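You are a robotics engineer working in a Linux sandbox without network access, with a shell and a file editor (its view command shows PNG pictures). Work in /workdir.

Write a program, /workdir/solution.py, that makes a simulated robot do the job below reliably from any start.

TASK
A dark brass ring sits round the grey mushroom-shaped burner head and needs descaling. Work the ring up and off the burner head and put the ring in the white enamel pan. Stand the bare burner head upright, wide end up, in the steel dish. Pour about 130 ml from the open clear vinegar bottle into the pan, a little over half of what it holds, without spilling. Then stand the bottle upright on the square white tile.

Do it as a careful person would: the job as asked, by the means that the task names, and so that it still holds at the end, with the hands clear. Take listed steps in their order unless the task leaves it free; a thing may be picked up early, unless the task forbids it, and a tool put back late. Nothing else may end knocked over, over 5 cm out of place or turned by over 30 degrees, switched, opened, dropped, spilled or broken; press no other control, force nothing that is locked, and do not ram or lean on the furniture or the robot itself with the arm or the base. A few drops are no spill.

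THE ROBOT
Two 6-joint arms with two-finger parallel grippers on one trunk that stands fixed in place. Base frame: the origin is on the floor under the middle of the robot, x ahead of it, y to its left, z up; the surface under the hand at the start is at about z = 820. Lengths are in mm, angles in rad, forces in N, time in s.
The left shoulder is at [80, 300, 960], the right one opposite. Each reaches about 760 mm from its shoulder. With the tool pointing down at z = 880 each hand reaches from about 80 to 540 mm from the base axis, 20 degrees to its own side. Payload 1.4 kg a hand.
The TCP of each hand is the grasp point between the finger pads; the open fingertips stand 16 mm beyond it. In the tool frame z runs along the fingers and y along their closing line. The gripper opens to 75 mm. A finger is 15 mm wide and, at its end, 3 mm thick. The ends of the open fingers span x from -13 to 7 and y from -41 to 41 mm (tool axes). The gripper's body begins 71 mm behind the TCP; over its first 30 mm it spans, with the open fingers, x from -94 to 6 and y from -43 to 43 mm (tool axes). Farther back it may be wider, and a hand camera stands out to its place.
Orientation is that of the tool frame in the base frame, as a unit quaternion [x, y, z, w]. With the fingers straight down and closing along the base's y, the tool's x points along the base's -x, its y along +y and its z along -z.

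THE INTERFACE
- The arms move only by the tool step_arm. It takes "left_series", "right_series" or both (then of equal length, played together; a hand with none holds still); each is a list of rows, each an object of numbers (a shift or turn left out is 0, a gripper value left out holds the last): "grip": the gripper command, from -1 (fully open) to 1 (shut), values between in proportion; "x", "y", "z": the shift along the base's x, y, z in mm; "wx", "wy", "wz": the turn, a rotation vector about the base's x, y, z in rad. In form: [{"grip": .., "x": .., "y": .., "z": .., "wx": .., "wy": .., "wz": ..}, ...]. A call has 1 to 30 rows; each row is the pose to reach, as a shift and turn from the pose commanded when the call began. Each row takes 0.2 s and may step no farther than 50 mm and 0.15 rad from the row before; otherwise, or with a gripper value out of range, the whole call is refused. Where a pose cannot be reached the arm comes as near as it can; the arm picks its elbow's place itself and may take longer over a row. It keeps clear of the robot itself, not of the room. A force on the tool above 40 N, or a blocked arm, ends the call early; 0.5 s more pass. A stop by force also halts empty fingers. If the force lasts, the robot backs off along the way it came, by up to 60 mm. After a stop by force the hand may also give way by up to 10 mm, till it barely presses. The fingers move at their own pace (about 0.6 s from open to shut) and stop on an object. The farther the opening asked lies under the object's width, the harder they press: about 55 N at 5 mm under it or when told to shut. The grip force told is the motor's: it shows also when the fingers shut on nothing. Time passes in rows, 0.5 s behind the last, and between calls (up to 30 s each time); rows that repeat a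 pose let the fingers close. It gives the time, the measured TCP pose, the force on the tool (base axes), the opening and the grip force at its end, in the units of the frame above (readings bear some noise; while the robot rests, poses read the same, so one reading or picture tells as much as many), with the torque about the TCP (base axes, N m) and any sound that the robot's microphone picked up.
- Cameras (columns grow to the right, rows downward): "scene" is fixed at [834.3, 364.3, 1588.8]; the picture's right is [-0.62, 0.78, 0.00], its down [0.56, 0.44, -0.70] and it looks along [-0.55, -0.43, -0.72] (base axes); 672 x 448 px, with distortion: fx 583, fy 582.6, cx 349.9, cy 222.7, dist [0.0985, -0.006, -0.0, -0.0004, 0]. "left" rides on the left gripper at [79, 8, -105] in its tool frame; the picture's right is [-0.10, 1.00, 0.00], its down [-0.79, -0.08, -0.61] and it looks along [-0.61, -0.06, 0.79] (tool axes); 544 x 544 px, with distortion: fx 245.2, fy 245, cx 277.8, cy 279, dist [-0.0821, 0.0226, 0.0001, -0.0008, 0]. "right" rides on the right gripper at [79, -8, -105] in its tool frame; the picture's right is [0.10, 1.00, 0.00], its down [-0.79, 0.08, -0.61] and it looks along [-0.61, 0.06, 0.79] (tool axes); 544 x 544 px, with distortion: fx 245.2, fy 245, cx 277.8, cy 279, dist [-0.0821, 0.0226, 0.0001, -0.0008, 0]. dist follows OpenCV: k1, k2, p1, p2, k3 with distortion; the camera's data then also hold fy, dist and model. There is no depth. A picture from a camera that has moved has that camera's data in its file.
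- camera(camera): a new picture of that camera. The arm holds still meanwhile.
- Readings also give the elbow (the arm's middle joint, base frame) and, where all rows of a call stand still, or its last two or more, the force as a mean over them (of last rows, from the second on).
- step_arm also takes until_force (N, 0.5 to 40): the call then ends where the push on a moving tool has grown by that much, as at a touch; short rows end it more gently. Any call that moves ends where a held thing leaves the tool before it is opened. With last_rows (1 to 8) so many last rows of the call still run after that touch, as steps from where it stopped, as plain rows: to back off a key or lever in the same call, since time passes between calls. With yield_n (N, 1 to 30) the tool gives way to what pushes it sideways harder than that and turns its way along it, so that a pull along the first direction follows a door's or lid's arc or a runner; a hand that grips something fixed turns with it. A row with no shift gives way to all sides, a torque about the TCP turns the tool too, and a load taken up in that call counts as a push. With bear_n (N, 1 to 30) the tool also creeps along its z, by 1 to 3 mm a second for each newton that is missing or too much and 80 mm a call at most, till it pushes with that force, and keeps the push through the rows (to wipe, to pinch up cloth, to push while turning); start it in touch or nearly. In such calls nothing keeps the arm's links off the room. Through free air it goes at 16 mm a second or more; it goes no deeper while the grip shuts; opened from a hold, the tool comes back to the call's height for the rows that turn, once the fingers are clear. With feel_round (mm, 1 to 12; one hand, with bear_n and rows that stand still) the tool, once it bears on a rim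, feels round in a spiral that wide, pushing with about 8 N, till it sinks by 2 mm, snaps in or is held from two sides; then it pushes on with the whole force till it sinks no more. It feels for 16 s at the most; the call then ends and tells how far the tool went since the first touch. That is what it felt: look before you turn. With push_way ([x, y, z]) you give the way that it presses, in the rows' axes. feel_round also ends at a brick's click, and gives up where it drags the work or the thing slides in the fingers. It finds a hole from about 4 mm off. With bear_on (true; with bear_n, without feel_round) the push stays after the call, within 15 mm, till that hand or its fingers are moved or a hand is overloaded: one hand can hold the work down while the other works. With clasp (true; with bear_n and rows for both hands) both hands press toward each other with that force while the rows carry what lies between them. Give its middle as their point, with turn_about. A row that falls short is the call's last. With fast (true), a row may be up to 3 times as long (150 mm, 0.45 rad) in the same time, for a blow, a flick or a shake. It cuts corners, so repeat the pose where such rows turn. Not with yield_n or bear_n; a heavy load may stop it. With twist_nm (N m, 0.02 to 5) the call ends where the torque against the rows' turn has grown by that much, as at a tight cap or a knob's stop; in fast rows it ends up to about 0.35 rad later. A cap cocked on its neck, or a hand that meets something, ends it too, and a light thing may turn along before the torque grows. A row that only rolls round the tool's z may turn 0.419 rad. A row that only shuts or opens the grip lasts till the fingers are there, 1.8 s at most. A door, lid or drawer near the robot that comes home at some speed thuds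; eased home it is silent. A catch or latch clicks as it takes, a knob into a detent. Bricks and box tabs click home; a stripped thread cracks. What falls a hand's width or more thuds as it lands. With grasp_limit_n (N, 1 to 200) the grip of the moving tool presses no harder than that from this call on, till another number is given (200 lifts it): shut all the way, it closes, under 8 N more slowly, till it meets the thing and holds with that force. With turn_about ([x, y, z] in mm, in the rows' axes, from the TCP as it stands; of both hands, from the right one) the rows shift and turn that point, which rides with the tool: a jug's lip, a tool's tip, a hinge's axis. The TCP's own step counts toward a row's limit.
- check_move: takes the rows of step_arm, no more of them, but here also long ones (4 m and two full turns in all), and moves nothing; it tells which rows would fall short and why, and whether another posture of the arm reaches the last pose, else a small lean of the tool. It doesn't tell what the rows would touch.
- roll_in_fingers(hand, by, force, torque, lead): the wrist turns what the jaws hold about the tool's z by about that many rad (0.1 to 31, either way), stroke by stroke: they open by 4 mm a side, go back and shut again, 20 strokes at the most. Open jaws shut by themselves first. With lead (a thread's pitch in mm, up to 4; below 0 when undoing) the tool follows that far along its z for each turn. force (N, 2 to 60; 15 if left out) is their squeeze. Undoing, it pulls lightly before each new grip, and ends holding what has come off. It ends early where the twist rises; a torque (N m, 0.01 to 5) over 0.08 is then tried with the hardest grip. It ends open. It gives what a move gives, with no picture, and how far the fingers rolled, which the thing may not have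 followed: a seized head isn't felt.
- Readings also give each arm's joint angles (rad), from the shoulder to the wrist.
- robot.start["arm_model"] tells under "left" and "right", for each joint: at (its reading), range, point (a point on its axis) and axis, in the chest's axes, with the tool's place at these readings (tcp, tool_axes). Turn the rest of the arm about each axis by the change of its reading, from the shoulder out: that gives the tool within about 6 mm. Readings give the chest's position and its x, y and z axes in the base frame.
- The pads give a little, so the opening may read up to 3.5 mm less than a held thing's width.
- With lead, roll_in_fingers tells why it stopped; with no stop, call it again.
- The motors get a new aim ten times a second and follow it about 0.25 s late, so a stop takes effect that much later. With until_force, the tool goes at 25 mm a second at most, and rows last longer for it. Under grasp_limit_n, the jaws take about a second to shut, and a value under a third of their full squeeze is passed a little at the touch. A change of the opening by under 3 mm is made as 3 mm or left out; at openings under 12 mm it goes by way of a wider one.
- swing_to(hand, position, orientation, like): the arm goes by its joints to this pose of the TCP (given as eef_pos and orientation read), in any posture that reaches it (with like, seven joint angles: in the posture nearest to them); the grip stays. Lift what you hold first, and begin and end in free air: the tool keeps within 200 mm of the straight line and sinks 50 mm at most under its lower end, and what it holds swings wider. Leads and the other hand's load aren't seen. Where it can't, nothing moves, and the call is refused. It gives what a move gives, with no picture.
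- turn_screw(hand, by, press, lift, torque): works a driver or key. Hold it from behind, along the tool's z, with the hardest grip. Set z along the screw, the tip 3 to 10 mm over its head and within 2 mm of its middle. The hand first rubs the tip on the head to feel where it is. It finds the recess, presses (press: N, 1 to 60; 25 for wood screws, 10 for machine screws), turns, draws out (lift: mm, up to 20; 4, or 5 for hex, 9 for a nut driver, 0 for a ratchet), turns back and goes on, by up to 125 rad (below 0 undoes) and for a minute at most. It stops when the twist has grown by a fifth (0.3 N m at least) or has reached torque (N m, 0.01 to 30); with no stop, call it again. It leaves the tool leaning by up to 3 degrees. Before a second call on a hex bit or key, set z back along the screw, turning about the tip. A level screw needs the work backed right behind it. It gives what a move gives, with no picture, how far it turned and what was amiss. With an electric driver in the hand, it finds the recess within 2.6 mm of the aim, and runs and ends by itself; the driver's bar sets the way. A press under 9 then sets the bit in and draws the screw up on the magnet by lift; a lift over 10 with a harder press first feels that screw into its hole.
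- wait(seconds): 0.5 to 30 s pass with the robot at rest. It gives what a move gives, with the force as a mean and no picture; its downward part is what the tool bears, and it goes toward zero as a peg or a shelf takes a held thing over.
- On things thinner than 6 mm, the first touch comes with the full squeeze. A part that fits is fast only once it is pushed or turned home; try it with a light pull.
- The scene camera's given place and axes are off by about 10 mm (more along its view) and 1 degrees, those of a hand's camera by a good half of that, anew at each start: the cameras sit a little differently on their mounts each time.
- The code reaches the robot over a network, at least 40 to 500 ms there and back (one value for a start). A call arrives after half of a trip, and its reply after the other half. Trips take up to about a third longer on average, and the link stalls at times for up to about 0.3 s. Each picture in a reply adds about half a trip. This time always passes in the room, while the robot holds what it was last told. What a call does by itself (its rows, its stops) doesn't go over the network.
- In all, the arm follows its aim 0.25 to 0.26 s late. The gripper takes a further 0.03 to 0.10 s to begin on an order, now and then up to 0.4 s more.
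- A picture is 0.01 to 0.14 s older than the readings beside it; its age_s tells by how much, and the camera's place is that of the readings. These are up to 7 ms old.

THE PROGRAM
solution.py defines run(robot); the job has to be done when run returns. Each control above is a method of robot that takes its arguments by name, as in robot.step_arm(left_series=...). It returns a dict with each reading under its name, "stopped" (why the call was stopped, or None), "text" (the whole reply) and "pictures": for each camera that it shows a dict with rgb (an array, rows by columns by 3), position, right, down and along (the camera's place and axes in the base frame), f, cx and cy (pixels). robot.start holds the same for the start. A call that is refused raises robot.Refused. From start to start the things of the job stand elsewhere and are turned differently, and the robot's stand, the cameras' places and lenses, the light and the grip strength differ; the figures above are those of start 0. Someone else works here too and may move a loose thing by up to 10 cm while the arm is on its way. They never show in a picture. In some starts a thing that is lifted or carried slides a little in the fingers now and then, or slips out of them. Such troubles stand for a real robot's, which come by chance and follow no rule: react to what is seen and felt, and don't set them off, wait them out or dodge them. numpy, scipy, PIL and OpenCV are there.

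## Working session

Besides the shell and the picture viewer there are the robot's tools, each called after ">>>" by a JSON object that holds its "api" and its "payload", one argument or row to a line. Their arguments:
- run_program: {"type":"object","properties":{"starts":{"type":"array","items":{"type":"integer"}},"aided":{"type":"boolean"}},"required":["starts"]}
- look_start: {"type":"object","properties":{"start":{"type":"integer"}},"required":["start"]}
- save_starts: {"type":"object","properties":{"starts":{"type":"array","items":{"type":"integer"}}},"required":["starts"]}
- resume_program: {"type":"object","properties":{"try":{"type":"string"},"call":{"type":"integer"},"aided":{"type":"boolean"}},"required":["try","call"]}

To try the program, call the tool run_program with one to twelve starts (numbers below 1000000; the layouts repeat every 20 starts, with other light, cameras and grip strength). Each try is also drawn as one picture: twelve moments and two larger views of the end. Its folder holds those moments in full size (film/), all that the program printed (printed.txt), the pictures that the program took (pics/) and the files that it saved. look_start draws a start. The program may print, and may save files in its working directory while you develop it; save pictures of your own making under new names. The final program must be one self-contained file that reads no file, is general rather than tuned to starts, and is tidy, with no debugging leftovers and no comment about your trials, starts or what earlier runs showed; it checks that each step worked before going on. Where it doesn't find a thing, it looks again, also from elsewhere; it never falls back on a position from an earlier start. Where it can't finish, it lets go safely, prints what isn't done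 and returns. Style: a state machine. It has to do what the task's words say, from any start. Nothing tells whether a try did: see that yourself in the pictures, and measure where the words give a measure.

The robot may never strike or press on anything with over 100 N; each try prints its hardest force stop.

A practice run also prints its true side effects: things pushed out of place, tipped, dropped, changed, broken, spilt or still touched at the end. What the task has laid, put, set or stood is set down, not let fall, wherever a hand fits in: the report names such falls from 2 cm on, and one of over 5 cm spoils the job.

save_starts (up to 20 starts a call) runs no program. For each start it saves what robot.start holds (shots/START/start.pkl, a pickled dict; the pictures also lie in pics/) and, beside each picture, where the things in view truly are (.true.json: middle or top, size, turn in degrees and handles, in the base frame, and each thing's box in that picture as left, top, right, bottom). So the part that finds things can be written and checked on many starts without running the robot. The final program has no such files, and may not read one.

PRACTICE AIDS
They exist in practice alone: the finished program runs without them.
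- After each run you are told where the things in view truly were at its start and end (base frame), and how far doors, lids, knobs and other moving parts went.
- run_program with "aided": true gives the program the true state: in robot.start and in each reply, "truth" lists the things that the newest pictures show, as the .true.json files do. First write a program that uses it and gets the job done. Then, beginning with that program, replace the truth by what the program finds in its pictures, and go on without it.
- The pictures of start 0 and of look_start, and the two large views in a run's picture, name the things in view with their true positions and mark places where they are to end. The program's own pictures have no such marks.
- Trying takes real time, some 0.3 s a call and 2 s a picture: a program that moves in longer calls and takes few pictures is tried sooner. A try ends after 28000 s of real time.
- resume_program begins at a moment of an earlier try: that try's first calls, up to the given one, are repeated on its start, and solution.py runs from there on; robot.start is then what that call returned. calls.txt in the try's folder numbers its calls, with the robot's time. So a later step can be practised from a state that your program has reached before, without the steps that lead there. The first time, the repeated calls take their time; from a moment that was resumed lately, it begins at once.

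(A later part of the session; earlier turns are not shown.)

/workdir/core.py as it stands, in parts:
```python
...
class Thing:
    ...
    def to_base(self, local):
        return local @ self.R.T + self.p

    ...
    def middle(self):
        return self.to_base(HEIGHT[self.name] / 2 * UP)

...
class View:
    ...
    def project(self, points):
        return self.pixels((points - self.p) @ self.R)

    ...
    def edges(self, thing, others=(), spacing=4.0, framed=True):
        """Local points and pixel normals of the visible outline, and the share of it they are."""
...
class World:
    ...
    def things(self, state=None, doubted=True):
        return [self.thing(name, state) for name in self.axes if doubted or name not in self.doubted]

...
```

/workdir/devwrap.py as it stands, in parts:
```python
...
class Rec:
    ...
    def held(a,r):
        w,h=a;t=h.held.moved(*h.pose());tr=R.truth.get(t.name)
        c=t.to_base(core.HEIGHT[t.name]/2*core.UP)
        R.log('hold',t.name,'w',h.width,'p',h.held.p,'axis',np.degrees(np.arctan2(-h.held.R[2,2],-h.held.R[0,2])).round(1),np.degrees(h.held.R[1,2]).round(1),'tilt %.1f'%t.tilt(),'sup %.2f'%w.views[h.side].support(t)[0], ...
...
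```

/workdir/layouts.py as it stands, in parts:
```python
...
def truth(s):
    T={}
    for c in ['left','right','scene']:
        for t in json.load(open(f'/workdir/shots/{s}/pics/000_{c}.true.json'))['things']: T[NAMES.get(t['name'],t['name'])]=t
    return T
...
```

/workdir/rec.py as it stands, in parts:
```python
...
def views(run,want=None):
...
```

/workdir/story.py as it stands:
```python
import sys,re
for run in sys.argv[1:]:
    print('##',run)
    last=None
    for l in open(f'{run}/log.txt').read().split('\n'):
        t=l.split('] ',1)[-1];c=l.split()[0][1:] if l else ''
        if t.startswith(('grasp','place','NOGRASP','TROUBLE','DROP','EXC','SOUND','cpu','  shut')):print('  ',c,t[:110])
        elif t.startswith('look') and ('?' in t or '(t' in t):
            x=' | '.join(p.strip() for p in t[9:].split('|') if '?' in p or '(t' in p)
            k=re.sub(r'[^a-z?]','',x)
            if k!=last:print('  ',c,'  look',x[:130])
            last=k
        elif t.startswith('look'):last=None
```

>>> {"api": "run_program", "payload": {
  "starts": [0,4,9,11,12,15],
  "aided": true
}}

```text
start 0: the program ran to its end; ended at 384 s after 239 calls; force stops 0; side effects: none; picture: runs/014_start0/film.png
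truly, at the start (base frame, mm): brass collar middle [500.0, 0.0, 837.0], turned -90.0 degrees; enamel soaking pan middle [630.0, 10.0, 848.0], turned -90.0 degrees; stove burner head middle [500.0, 0.0, 845.0], turned -90.0 degrees; steel parts dish middle [464.0, 202.0, 841.0], turned -96.0 degrees; vinegar bottle middle [452.0, -110.0, 907.0], turned -109.0 degrees; glue drip tile middle [443.0, -213.0, 823.0], turned -93.0 degrees; vice jaw middle [418.0, 480.0, 890.0], slid to 0.0 (shut 0.0, open 80.0); vinegar bottle cap middle [560.0, -250.0, 827.0], turned -90.0 degrees; vice screw bar middle [343.0, 480.0, 866.0], turned to 0.0 degrees (shut 0.0, open 200.0); filler cap middle [713.0, -353.0, 968.0], turned -90.0 degrees; pressure lantern middle [790.0, -350.0, 1052.0], turned -90.0 degrees; plywood work stand middle [800.0, -369.0, 852.0], turned -84.0 degrees; lantern bail middle [820.0, -392.0, 1003.0], turned to -0.0 degrees (shut 0.0, open 160.0)
truly, at the end (base frame, mm): brass collar middle [634.0, 12.0, 841.0], turned -86.0 degrees; enamel soaking pan middle [630.0, 10.0, 848.0], turned -90.0 degrees; stove burner head middle [461.0, 209.0, 859.0], turned -59.0 degrees; steel parts dish middle [465.0, 206.0, 841.0], turned -94.0 degrees; vinegar bottle middle [452.0, -110.0, 907.0], turned -109.0 degrees; glue drip tile middle [443.0, -213.0, 823.0], turned -93.0 degrees; vinegar bottle cap middle [560.0, -250.0, 827.0], turned -90.0 degrees; vice jaw middle [418.0, 480.0, 890.0], slid to 0.0 (shut 0.0, open 80.0); vice screw bar middle [343.0, 480.0, 866.0], turned to 0.0 degrees (shut 0.0, open 200.0); filler cap middle [713.0, -353.0, 968.0], turned -90.0 degrees; looped generator tube middle [780.0, -354.0, 1069.0], turned -90.0 degrees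; lantern mantle middle [801.0, -326.0, 1089.0], turned -90.0 degrees; generator jam nut middle [792.0, -356.0, 1023.0], turned to 0.0 degrees (shut 0.0, open 1440.0); left mantle holder middle [801.0, -328.0, 1112.0], turned to 0.0 degrees (shut 0.0, open 8.0); half-inch spanner middle [742.0, 170.0, 823.0], turned 1.0 degrees
truly, parts that move: vice jaw slides from 0 (shut) to 80 (open) mm: 0 at the start, 0 to 0 on the way, 0 at the end; vice screw bar turns from 0 (shut) to 200 (open) degrees: 0 at the start, 0 to 0 on the way, 0 at the end; lantern bail turns from 0 (shut) to 160 (open) degrees: -0 at the start, -0 to -0 on the way, -0 at the end; generator jam nut turns from 0 (shut) to 1440 (open) degrees: 0 at the start, 0 to 0 on the way, 0 at the end; left mantle holder turns from 0 (shut) to 8 (open) degrees: 0 at the start, 0 to 0 on the way, 0 at the end
carry: (harness) the held thing left the tool
carry: (harness) the held thing left the tool

start 4: the program ran to its end; ended at 202 s after 138 calls; force stops 0; side effects: none; picture: runs/014_start4/film.png
truly, at the start (base frame, mm): brass collar middle [550.0, 0.0, 837.0], turned -90.0 degrees; enamel soaking pan middle [680.0, 10.0, 848.0], turned -90.0 degrees; stove burner head middle [550.0, 0.0, 845.0], turned -90.0 degrees; steel parts dish middle [616.0, 201.0, 841.0], turned 3.0 degrees; vinegar bottle middle [641.0, -172.0, 907.0], turned -151.0 degrees; glue drip tile middle [498.0, -222.0, 823.0], turned -43.0 degrees; vice screw bar middle [393.0, 480.0, 866.0], turned to 0.0 degrees (shut 0.0, open 200.0); vice jaw middle [468.0, 480.0, 890.0], slid to 0.0 (shut 0.0, open 80.0); vinegar bottle cap middle [610.0, -250.0, 827.0], turned -90.0 degrees; filler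 cap middle [763.0, -353.0, 968.0], turned -90.0 degrees; half-inch spanner middle [792.0, 170.0, 823.0], turned 1.0 degrees; three-eighths spanner middle [792.0, 120.0, 823.0], turned -6.0 degrees
truly, at the end (base frame, mm): brass collar middle [672.0, 17.0, 841.0], turned -95.0 degrees; enamel soaking pan middle [680.0, 12.0, 848.0], turned -91.0 degrees; stove burner head middle [632.0, 209.0, 859.0], turned -77.0 degrees; steel parts dish middle [629.0, 207.0, 841.0], turned 18.0 degrees; vinegar bottle middle [641.0, -172.0, 907.0], turned -151.0 degrees; glue drip tile middle [498.0, -222.0, 823.0], turned -43.0 degrees; vice screw bar middle [393.0, 480.0, 866.0], turned to 0.0 degrees (shut 0.0, open 200.0); vice jaw middle [468.0, 480.0, 890.0], slid to 0.0 (shut 0.0, open 80.0); vinegar bottle cap middle [610.0, -250.0, 827.0], turned -90.0 degrees; filler cap middle [763.0, -353.0, 968.0], turned -90.0 degrees
truly, parts that move: vice screw bar turns from 0 (shut) to 200 (open) degrees: 0 at the start, 0 to 0 on the way, 0 at the end; vice jaw slides from 0 (shut) to 80 (open) mm: 0 at the start, 0 to 0 on the way, 0 at the end; left mantle holder turns from 0 (shut) to 8 (open) degrees: 0 at the start, 0 to 0 on the way, 0 at the end
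carry: (harness) the held thing left the tool
carry: (harness) the held thing left the tool

start 9: the program ran to its end; ended at 1357 s after 222 calls; force stops 0; side effects: none; picture: runs/014_start9/film.png
truly, at the start (base frame, mm): brass collar middle [550.0, -100.0, 837.0], turned -90.0 degrees; enamel soaking pan middle [680.0, -90.0, 848.0], turned -90.0 degrees; stove burner head middle [550.0, -100.0, 845.0], turned -90.0 degrees; steel parts dish middle [492.0, 24.0, 841.0], turned -176.0 degrees; vinegar bottle middle [655.0, -236.0, 907.0], turned -97.0 degrees; glue drip tile middle [486.0, -291.0, 823.0], turned -82.0 degrees; vice screw bar middle [393.0, 380.0, 866.0], turned to 0.0 degrees (shut 0.0, open 200.0); vice jaw middle [468.0, 380.0, 890.0], slid to 0.0 (shut 0.0, open 80.0); vinegar bottle cap middle [610.0, -350.0, 827.0], turned -90.0 degrees; filler cap middle [763.0, -453.0, 968.0], turned -90.0 degrees
truly, at the end (base frame, mm): brass collar middle [570.0, -94.0, 890.0], turned -93.0 degrees; enamel soaking pan middle [680.0, -90.0, 848.0], turned -90.0 degrees; stove burner head middle [550.0, -100.0, 845.0], turned -90.0 degrees; steel parts dish middle [492.0, 24.0, 841.0], turned -176.0 degrees; vinegar bottle middle [655.0, -236.0, 907.0], turned -97.0 degrees; glue drip tile middle [486.0, -291.0, 823.0], turned -82.0 degrees; vice screw bar middle [393.0, 380.0, 866.0], turned to 0.0 degrees (shut 0.0, open 200.0); vice jaw middle [468.0, 380.0, 890.0], slid to 0.0 (shut 0.0, open 80.0); vinegar bottle cap middle [610.0, -350.0, 827.0], turned -90.0 degrees
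truly, parts that move: vice screw bar turns from 0 (shut) to 200 (open) degrees: 0 at the start, 0 to 0 on the way, 0 at the end; vice jaw slides from 0 (shut) to 80 (open) mm: 0 at the start, 0 to 0 on the way, 0 at the end; lantern bail turns from 0 (shut) to 160 (open) degrees: -0 at the start, -0 to -0 on the way, -0 at the end; fuel valve wheel turns from 0 (shut) to 180 (open) degrees: 0 at the start, 0 to 0 on the way, 0 at the end
carry: (harness) the held thing left the tool
survey: the ring is not to be seen
survey: the ring is not to be seen
survey: the ring is not to be seen
survey: the ring is not to be seen
Not done, or not seen to be: the ring at the pan.
Not done, or not seen to be: the head at the dish.
Not done, or not seen to be: the bottle at the tile.
Not done: the pouring.
About 0 ml have been poured.

start 11: the program ran to its end; ended at 881 s after 151 calls; force stops 0; side effects: none; picture: runs/014_start11/film.png
truly, at the start (base frame, mm): brass collar middle [450.0, 0.0, 837.0], turned -90.0 degrees; enamel soaking pan middle [580.0, 10.0, 848.0], turned -90.0 degrees; stove burner head middle [450.0, 0.0, 845.0], turned -90.0 degrees; steel parts dish middle [451.0, 207.0, 841.0], turned 169.0 degrees; vinegar bottle middle [573.0, -129.0, 907.0], turned 132.0 degrees; glue drip tile middle [375.0, -160.0, 823.0], turned -64.0 degrees; vinegar bottle cap middle [510.0, -250.0, 827.0], turned -90.0 degrees; vice jaw middle [368.0, 480.0, 890.0], slid to 0.0 (shut 0.0, open 80.0); vice screw bar middle [293.0, 480.0, 866.0], turned to 0.0 degrees (shut 0.0, open 200.0); filler cap middle [663.0, -353.0, 968.0], turned -90.0 degrees; half-inch spanner middle [692.0, 170.0, 823.0], turned 1.0 degrees; three-eighths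 spanner middle [692.0, 120.0, 823.0], turned -6.0 degrees; pressure lantern middle [740.0, -350.0, 1052.0], turned -90.0 degrees; plywood work stand middle [750.0, -369.0, 852.0], turned -84.0 degrees; looped generator tube middle [730.0, -354.0, 1069.0], turned -90.0 degrees; fuel valve wheel middle [754.0, -426.0, 989.0], turned to 0.0 degrees (shut 0.0, open 180.0)
truly, at the end (base frame, mm): brass collar middle [498.0, 1.0, 890.0], turned -86.0 degrees; enamel soaking pan middle [580.0, 10.0, 848.0], turned -90.0 degrees; stove burner head middle [450.0, 0.0, 845.0], turned -90.0 degrees; steel parts dish middle [451.0, 207.0, 841.0], turned 169.0 degrees; vinegar bottle middle [573.0, -129.0, 907.0], turned 132.0 degrees; glue drip tile middle [375.0, -160.0, 823.0], turned -64.0 degrees; vinegar bottle cap middle [510.0, -250.0, 827.0], turned -90.0 degrees; vice jaw middle [368.0, 480.0, 890.0], slid to 0.0 (shut 0.0, open 80.0); vice screw bar middle [293.0, 480.0, 866.0], turned to 0.0 degrees (shut 0.0, open 200.0); filler cap middle [677.0, -373.0, 968.0], turned -82.0 degrees; three-eighths spanner middle [692.0, 120.0, 823.0], turned -6.0 degrees; half-inch spanner middle [692.0, 170.0, 823.0], turned 1.0 degrees
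truly, parts that move: vice jaw slides from 0 (shut) to 80 (open) mm: 0 at the start, 0 to 0 on the way, 0 at the end; vice screw bar turns from 0 (shut) to 200 (open) degrees: 0 at the start, 0 to 0 on the way, 0 at the end; fuel valve wheel turns from 0 (shut) to 180 (open) degrees: 0 at the start, 0 to 0 on the way, 0 at the end; lantern bail turns from 0 (shut) to 160 (open) degrees: -0 at the start, -0 to -0 on the way, -0 at the end; left mantle holder turns from 0 (shut) to 8 (open) degrees: 0 at the start, 0 to 0 on the way, 0 at the end; generator jam nut turns from 0 (shut) to 1440 (open) degrees: 0 at the start, 0 to 0 on the way, 0 at the end
carry: (harness) the held thing left the tool
survey: the ring is not to be seen
survey: the ring is not to be seen
survey: the ring is not to be seen
survey: the ring is not to be seen
Not done, or not seen to be: the ring at the pan.
Not done, or not seen to be: the head at the dish.
Not done, or not seen to be: the bottle at the tile.
Not done: the pouring.
About 0 ml have been poured.

start 12: the program ran to its end; ended at 246 s after 161 calls; force stops 0; side effects: none; picture: runs/014_start12/film.png
truly, at the start (base frame, mm): brass collar middle [450.0, 0.0, 837.0], turned -90.0 degrees; enamel soaking pan middle [580.0, 10.0, 848.0], turned -90.0 degrees; stove burner head middle [450.0, 0.0, 845.0], turned -90.0 degrees; steel parts dish middle [480.0, 199.0, 841.0], turned -104.0 degrees; vinegar bottle middle [523.0, -168.0, 907.0], turned -87.0 degrees; glue drip tile middle [367.0, -210.0, 823.0], turned -172.0 degrees; vinegar bottle cap middle [510.0, -250.0, 827.0], turned -90.0 degrees; vice jaw middle [368.0, 480.0, 890.0], slid to 0.0 (shut 0.0, open 80.0); vice screw bar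 middle [293.0, 480.0, 866.0], turned to 0.0 degrees (shut 0.0, open 200.0); filler cap middle [663.0, -353.0, 968.0], turned -90.0 degrees; half-inch spanner middle [692.0, 170.0, 823.0], turned 1.0 degrees; three-eighths spanner middle [692.0, 120.0, 823.0], turned -6.0 degrees; pressure lantern middle [740.0, -350.0, 1052.0], turned -90.0 degrees; plywood work stand middle [750.0, -369.0, 852.0], turned -84.0 degrees; fuel valve wheel middle [754.0, -426.0, 989.0], turned to 0.0 degrees (shut 0.0, open 180.0); lantern bail middle [770.0, -392.0, 1003.0], turned to -0.0 degrees (shut 0.0, open 160.0)
truly, at the end (base frame, mm): brass collar middle [581.0, 13.0, 841.0], turned 58.0 degrees; enamel soaking pan middle [580.0, 10.0, 848.0], turned -90.0 degrees; stove burner head middle [478.0, 201.0, 859.0], turned -80.0 degrees; steel parts dish middle [480.0, 199.0, 841.0], turned -104.0 degrees; vinegar bottle middle [523.0, -168.0, 907.0], turned -87.0 degrees; glue drip tile middle [367.0, -210.0, 823.0], turned -172.0 degrees; vinegar bottle cap middle [510.0, -250.0, 827.0], turned -90.0 degrees; vice jaw middle [368.0, 480.0, 890.0], slid to 0.0 (shut 0.0, open 80.0); vice screw bar middle [293.0, 480.0, 866.0], turned to 0.0 degrees (shut 0.0, open 200.0); filler cap middle [663.0, -353.0, 968.0], turned -90.0 degrees; looped generator tube middle [730.0, -354.0, 1069.0], turned -90.0 degrees; lantern mantle middle [751.0, -326.0, 1089.0], turned -90.0 degrees; generator jam nut middle [742.0, -356.0, 1023.0], turned to 0.0 degrees (shut 0.0, open 1440.0); left mantle holder middle [751.0, -328.0, 1112.0], turned to 0.0 degrees (shut 0.0, open 8.0); lantern mantle middle [751.0, -369.0, 1088.0], turned -90.0 degrees; half-inch spanner middle [692.0, 170.0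, 823.0], turned 1.0 degrees
truly, parts that move: vice jaw slides from 0 (shut) to 80 (open) mm: 0 at the start, 0 to 0 on the way, 0 at the end; vice screw bar turns from 0 (shut) to 200 (open) degrees: 0 at the start, 0 to 0 on the way, 0 at the end; fuel valve wheel turns from 0 (shut) to 180 (open) degrees: 0 at the start, 0 to 0 on the way, 0 at the end; lantern bail turns from 0 (shut) to 160 (open) degrees: -0 at the start, -0 to -0 on the way, -0 at the end; generator jam nut turns from 0 (shut) to 1440 (open) degrees: 0 at the start, 0 to 0 on the way, 0 at the end; right mantle holder turns from 0 (shut) to 8 (open) degrees: -0 at the start, -0 to -0 on the way, -0 at the end; left mantle holder turns from 0 (shut) to 8 (open) degrees: 0 at the start, 0 to 0 on the way, 0 at the end
carry: (harness) the held thing left the tool
carry: (harness) the held thing left the tool

start 15: the program ran to its end; ended at 140 s after 46 calls; force stops 0; side effects: none; picture: runs/014_start15/film.png
truly, at the start (base frame, mm): brass collar middle [500.0, -100.0, 837.0], turned -90.0 degrees; enamel soaking pan middle [630.0, -90.0, 848.0], turned -90.0 degrees; stove burner head middle [500.0, -100.0, 845.0], turned -90.0 degrees; steel parts dish middle [440.0, 97.0, 841.0], turned 79.0 degrees; vinegar bottle middle [612.0, -230.0, 907.0], turned -2.0 degrees; glue drip tile middle [461.0, -323.0, 823.0], turned 74.0 degrees; vice jaw middle [418.0, 380.0, 890.0], slid to 0.0 (shut 0.0, open 80.0); vice screw bar middle [343.0, 380.0, 866.0], turned to 0.0 degrees (shut 0.0, open 200.0); vinegar bottle cap middle [560.0, -350.0, 827.0], turned -90.0 degrees; filler cap middle [713.0, -453.0, 968.0], turned -90.0 degrees; half-inch spanner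 middle [742.0, 70.0, 823.0], turned 1.0 degrees; three-eighths spanner middle [742.0, 20.0, 823.0], turned -6.0 degrees; hard foam pad middle [830.0, -228.0, 840.0], turned -90.0 degrees; pressure lantern middle [790.0, -450.0, 1052.0], turned -90.0 degrees; plywood work stand middle [800.0, -469.0, 852.0], turned -84.0 degrees
truly, at the end (base frame, mm): brass collar middle [547.0, -93.0, 890.0], turned -85.0 degrees; enamel soaking pan middle [630.0, -90.0, 848.0], turned -90.0 degrees; stove burner head middle [500.0, -100.0, 845.0], turned -90.0 degrees; steel parts dish middle [440.0, 97.0, 841.0], turned 79.0 degrees; vinegar bottle middle [612.0, -230.0, 907.0], turned -2.0 degrees; glue drip tile middle [461.0, -323.0, 823.0], turned 74.0 degrees; vice jaw middle [418.0, 380.0, 890.0], slid to 0.0 (shut 0.0, open 80.0); vice screw bar middle [343.0, 380.0, 866.0], turned to 0.0 degrees (shut 0.0, open 200.0); vinegar bottle cap middle [560.0, -350.0, 827.0], turned -90.0 degrees; filler cap middle [713.0, -453.0, 968.0], turned -90.0 degrees
truly, parts that move: vice jaw slides from 0 (shut) to 80 (open) mm: 0 at the start, 0 to 0 on the way, 0 at the end; vice screw bar turns from 0 (shut) to 200 (open) degrees: 0 at the start, 0 to 0 on the way, 0 at the end
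carry: (harness) the held thing left the tool
approach: no hand can bring the ring to the pan
approach: no hand can bring the ring to the pan
approach: no hand can bring the ring to the pan
approach: no hand can bring the ring to the pan
Not done, or not seen to be: the ring at the pan.
Not done, or not seen to be: the head at the dish.
Not done, or not seen to be: the bottle at the tile.
Not done: the pouring.
About 0 ml have been poured.
```

```bash
cd /workdir; python3 story.py runs/014_start{0,4,12,15} | cut -c1-170; for s in 9 11 15; do grep -n "DROP" runs/014_start$s/log.txt; done
```

```text
## runs/014_start0
   6 grasp ring [498.4  -2.3 837.5] t0 left g0 p50 sw20
   19   shut 66.2
   23 place (array([627.8,   6.1, 841.5]), 0)
   23 DROP ring 4 12
   24 TROUBLE (harness) the held thing left the tool
   30   look ring -15-27(t18/13 z-41) 73:7/-/12:5
   30 grasp ring [535.  -29.  851.4] t18 left g1 p35 sw-27
   34   look ring? -15-27(t18/13 z-41) 70:4/-/-2:6
   38   look ring -14-21(t68/13 z-33) 86:7/-/-3:6
   38 grasp ring [536.1 -22.8 859.3] t68 left g1 p20 sw-8
   46   look ring? -14-22(t67/13 z-32) 86:3/-/5:8
   50   look ring -1-4(t91/90 z-0) 88:10/84:10/88:8
   50 grasp ring [540.8  98.6 852.8] t91 left g1 p125 sw37
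   65   shut 66.0
   69 place (array([439.1,  55.5, 837.5]), 0)
   87 grasp ring [441.7  55.  837.5] t0 left g0 p50 sw10
   102   shut 68.8
   106 place (array([627.7,   5.1, 841.5]), 0)
   123 grasp head [498.3  -3.8 845. ] t0 left g0 p50 sw20
   137   shut 46.0
   141 place (array([463.6, 197.6, 859. ]), 0)
   141 DROP head 5 14
   142 TROUBLE (harness) the held thing left the tool
   148 grasp head [466.6  89.9 845. ] t0 right g0 p50 sw-0
   166   shut 46.0
   170 place (array([441. ,  53.4, 845. ]), 0)
   189 grasp head [445.1  55.6 845. ] t0 left g0 p50 sw10
   193   look head? +27+76 -9:8/-3:9/-1:9
   197 grasp head [417.3 -23.7 845. ] t0 left g0 p50 sw-0
   213   shut 46.2
   217 place (array([464.1, 201.1, 859. ]), 0)
   221 place (array([464.3, 201.4, 859. ]), 0)
   237 cpu 198
## runs/014_start4
   6 grasp ring [546.3  -1.1 837.5] t0 left g0 p40 sw10
   18   shut 66.6
   22 place (array([671.1,  10.7, 841.5]), 0)
   22 DROP ring 1 11
   23 TROUBLE (harness) the held thing left the tool
   29 grasp ring [554.4  -5.5 837.5] t0 left g0 p40 sw10
   44   shut 66.1
   48 place (array([672.4,   9. , 841.5]), 0)
   67 grasp head [550.2  -2.3 845. ] t0 left g0 p50 sw20
   85   shut 46.2
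   89 place (array([622.1, 195. , 859. ]), 0)
   89 DROP head 8 14
   90 TROUBLE (harness) the held thing left the tool
   96 grasp head [568.  110.1 845. ] t0 left g0 p50 sw-0
   113   shut 46.2
   117 place (array([634.9, 200.7, 859. ]), 0)
   136 cpu 37
## runs/014_start12
   6 grasp ring [454.2  -6.2 837.5] t0 right g0 p50 sw-10
   21   shut 68.0
   25 place (array([585.7,   3.3, 841.5]), 0)
   25 DROP ring 7 12
   26 TROUBLE (harness) the held thing left the tool
   32   look ring +6-7(t88/90 z-2) 91:10/89:6/89:6
   32 grasp ring [555.6   2.2 855.5] t88 left g1 p145 sw25
   46   shut 68.8
   50 place (array([372.6, 116. , 854. ]), 90)
   65   look ring +9-6(t92/90 z+2) 86:9/73:8/72:10
   69 grasp ring [372.8 118.4 855. ] t92 left g1 p45 sw82
   80   shut 68.8
   84 place (array([587.1,   2.2, 841.5]), 0)
   97   look ring +7-8(t0/180 z+0) 60:6/86:5/88:8
   101 grasp head [457.5  -6.1 845. ] t0 left g0 p50 sw30
   113   shut 46.1
   117 place (array([489.7, 191.3, 859. ]), 0)
   117 DROP head 3 14
   118 TROUBLE (harness) the held thing left the tool
   124 grasp head [451.5  41.2 845. ] t0 left g0 p50 sw-0
   139   shut 46.1
   143 place (array([490.4, 191.4, 859. ]), 0)
   159 cpu 46
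## runs/014_start15
   6 grasp ring [504.7 -99.7 837.5] t0 right g0 p55 sw-0
   18   shut 66.4
   22 place (array([639.6, -86.2, 844.4]), 5)
   22 DROP ring 5 10
   23 TROUBLE (harness) the held thing left the tool
   29   look ring? +72+4(t0/36 z-48) -1:10/13:4/-11:5
   34   look ring +144-239(t73/36 z-33) 47:10/-/37:7
   34 NOGRASP
   34 TROUBLE no hand can bring the ring to the pan
   39 NOGRASP
   39 TROUBLE no hand can bring the ring to the pan
   42 NOGRASP
   42 TROUBLE no hand can bring the ring to the pan
   45 NOGRASP
   45 TROUBLE no hand can bring the ring to the pan
   45 cpu 109
26:[25 37s] DROP ring 3 12
26:[25 37s] DROP ring 5 12
26:[22 43s] DROP ring 5 10
```

```bash
cd /workdir; cat > crops.py <<'E'
"""crops.py name RUN:call[,call..] ... : crops round the true place of a thing -> v/a.png"""
from rec import *
import sys
ims=[];name=sys.argv[1]
for a in sys.argv[2:]:
    run,c=a.split(':');c=int(c)
    for v in views(run,range(c,c+12))[:3]:
        t=v.truth.get(name) or dict(centre=v.things[name].middle());u=v.project(np.array(t['centre']));print(run,v.call,v.camera,t['centre'],t.get('tilt'))
        im=np.ascontiguousarray(((v.rgb[...,::-1]/255.)**.8*255).astype(np.uint8))
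        x,y=np.clip(u.astype(int),60,np.array(v.rgb.shape[1::-1])-60);im=cv2.resize(im[y-60:y+60,x-60:x+60],None,fx=2,fy=2,interpolation=cv2.INTER_CUBIC)
        T=[*v.things.values(),*v.held.values()]
        for th in T:
            if th.name==name and name not in v.doubted:
                for w in v.project(th.to_base(v.edges(th,T,6.)[0])):cv2.circle(im,tuple(np.rint((w-[x-60,y-60]+.25)*2).astype(int).tolist()),1,(0,0,255),-1)
        ims.append(im if v.camera=='scene' else np.ascontiguousarray(im[::-1,::-1]))
while len(ims)%6:ims.append(ims[0]*0)
cv2.imwrite('v/a.png',np.vstack([np.hstack(ims[i:i+6]) for i in range(0,len(ims),6)]))
E
python3 crops.py ring 014_start9:36 014_start11:34 014_start15:34 014_start12:34
```

```text
[ WARN:0@0.398] global loadsave.cpp:275 findDecoder imread_('runs/014_start9/pics/036_left.png'): can't open/read file: check file path/integrity
Traceback (most recent call last):
  File "/workdir/crops.py", line 7, in <module>
    for v in views(run,range(c,c+12))[:3]:
             ~~~~~^^^^^^^^^^^^^^^^^^^
  File "/workdir/rec.py", line 9, in views
    if 'rgb' not in pic:pic={**pic,'rgb':cv2.imread(f"runs/{run}/pics/{e['call']+1:03d}_{e['cam']}.png")[...,::-1]}
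                                         ~~~~~~~~~~~~~~~~~~~~~~~~~~~~~~~~~~~~~~~~~~~~~~~~~~~~~~~~~~~~~~~^^^^^^^^^^
TypeError: 'NoneType' object is not subscriptable
```

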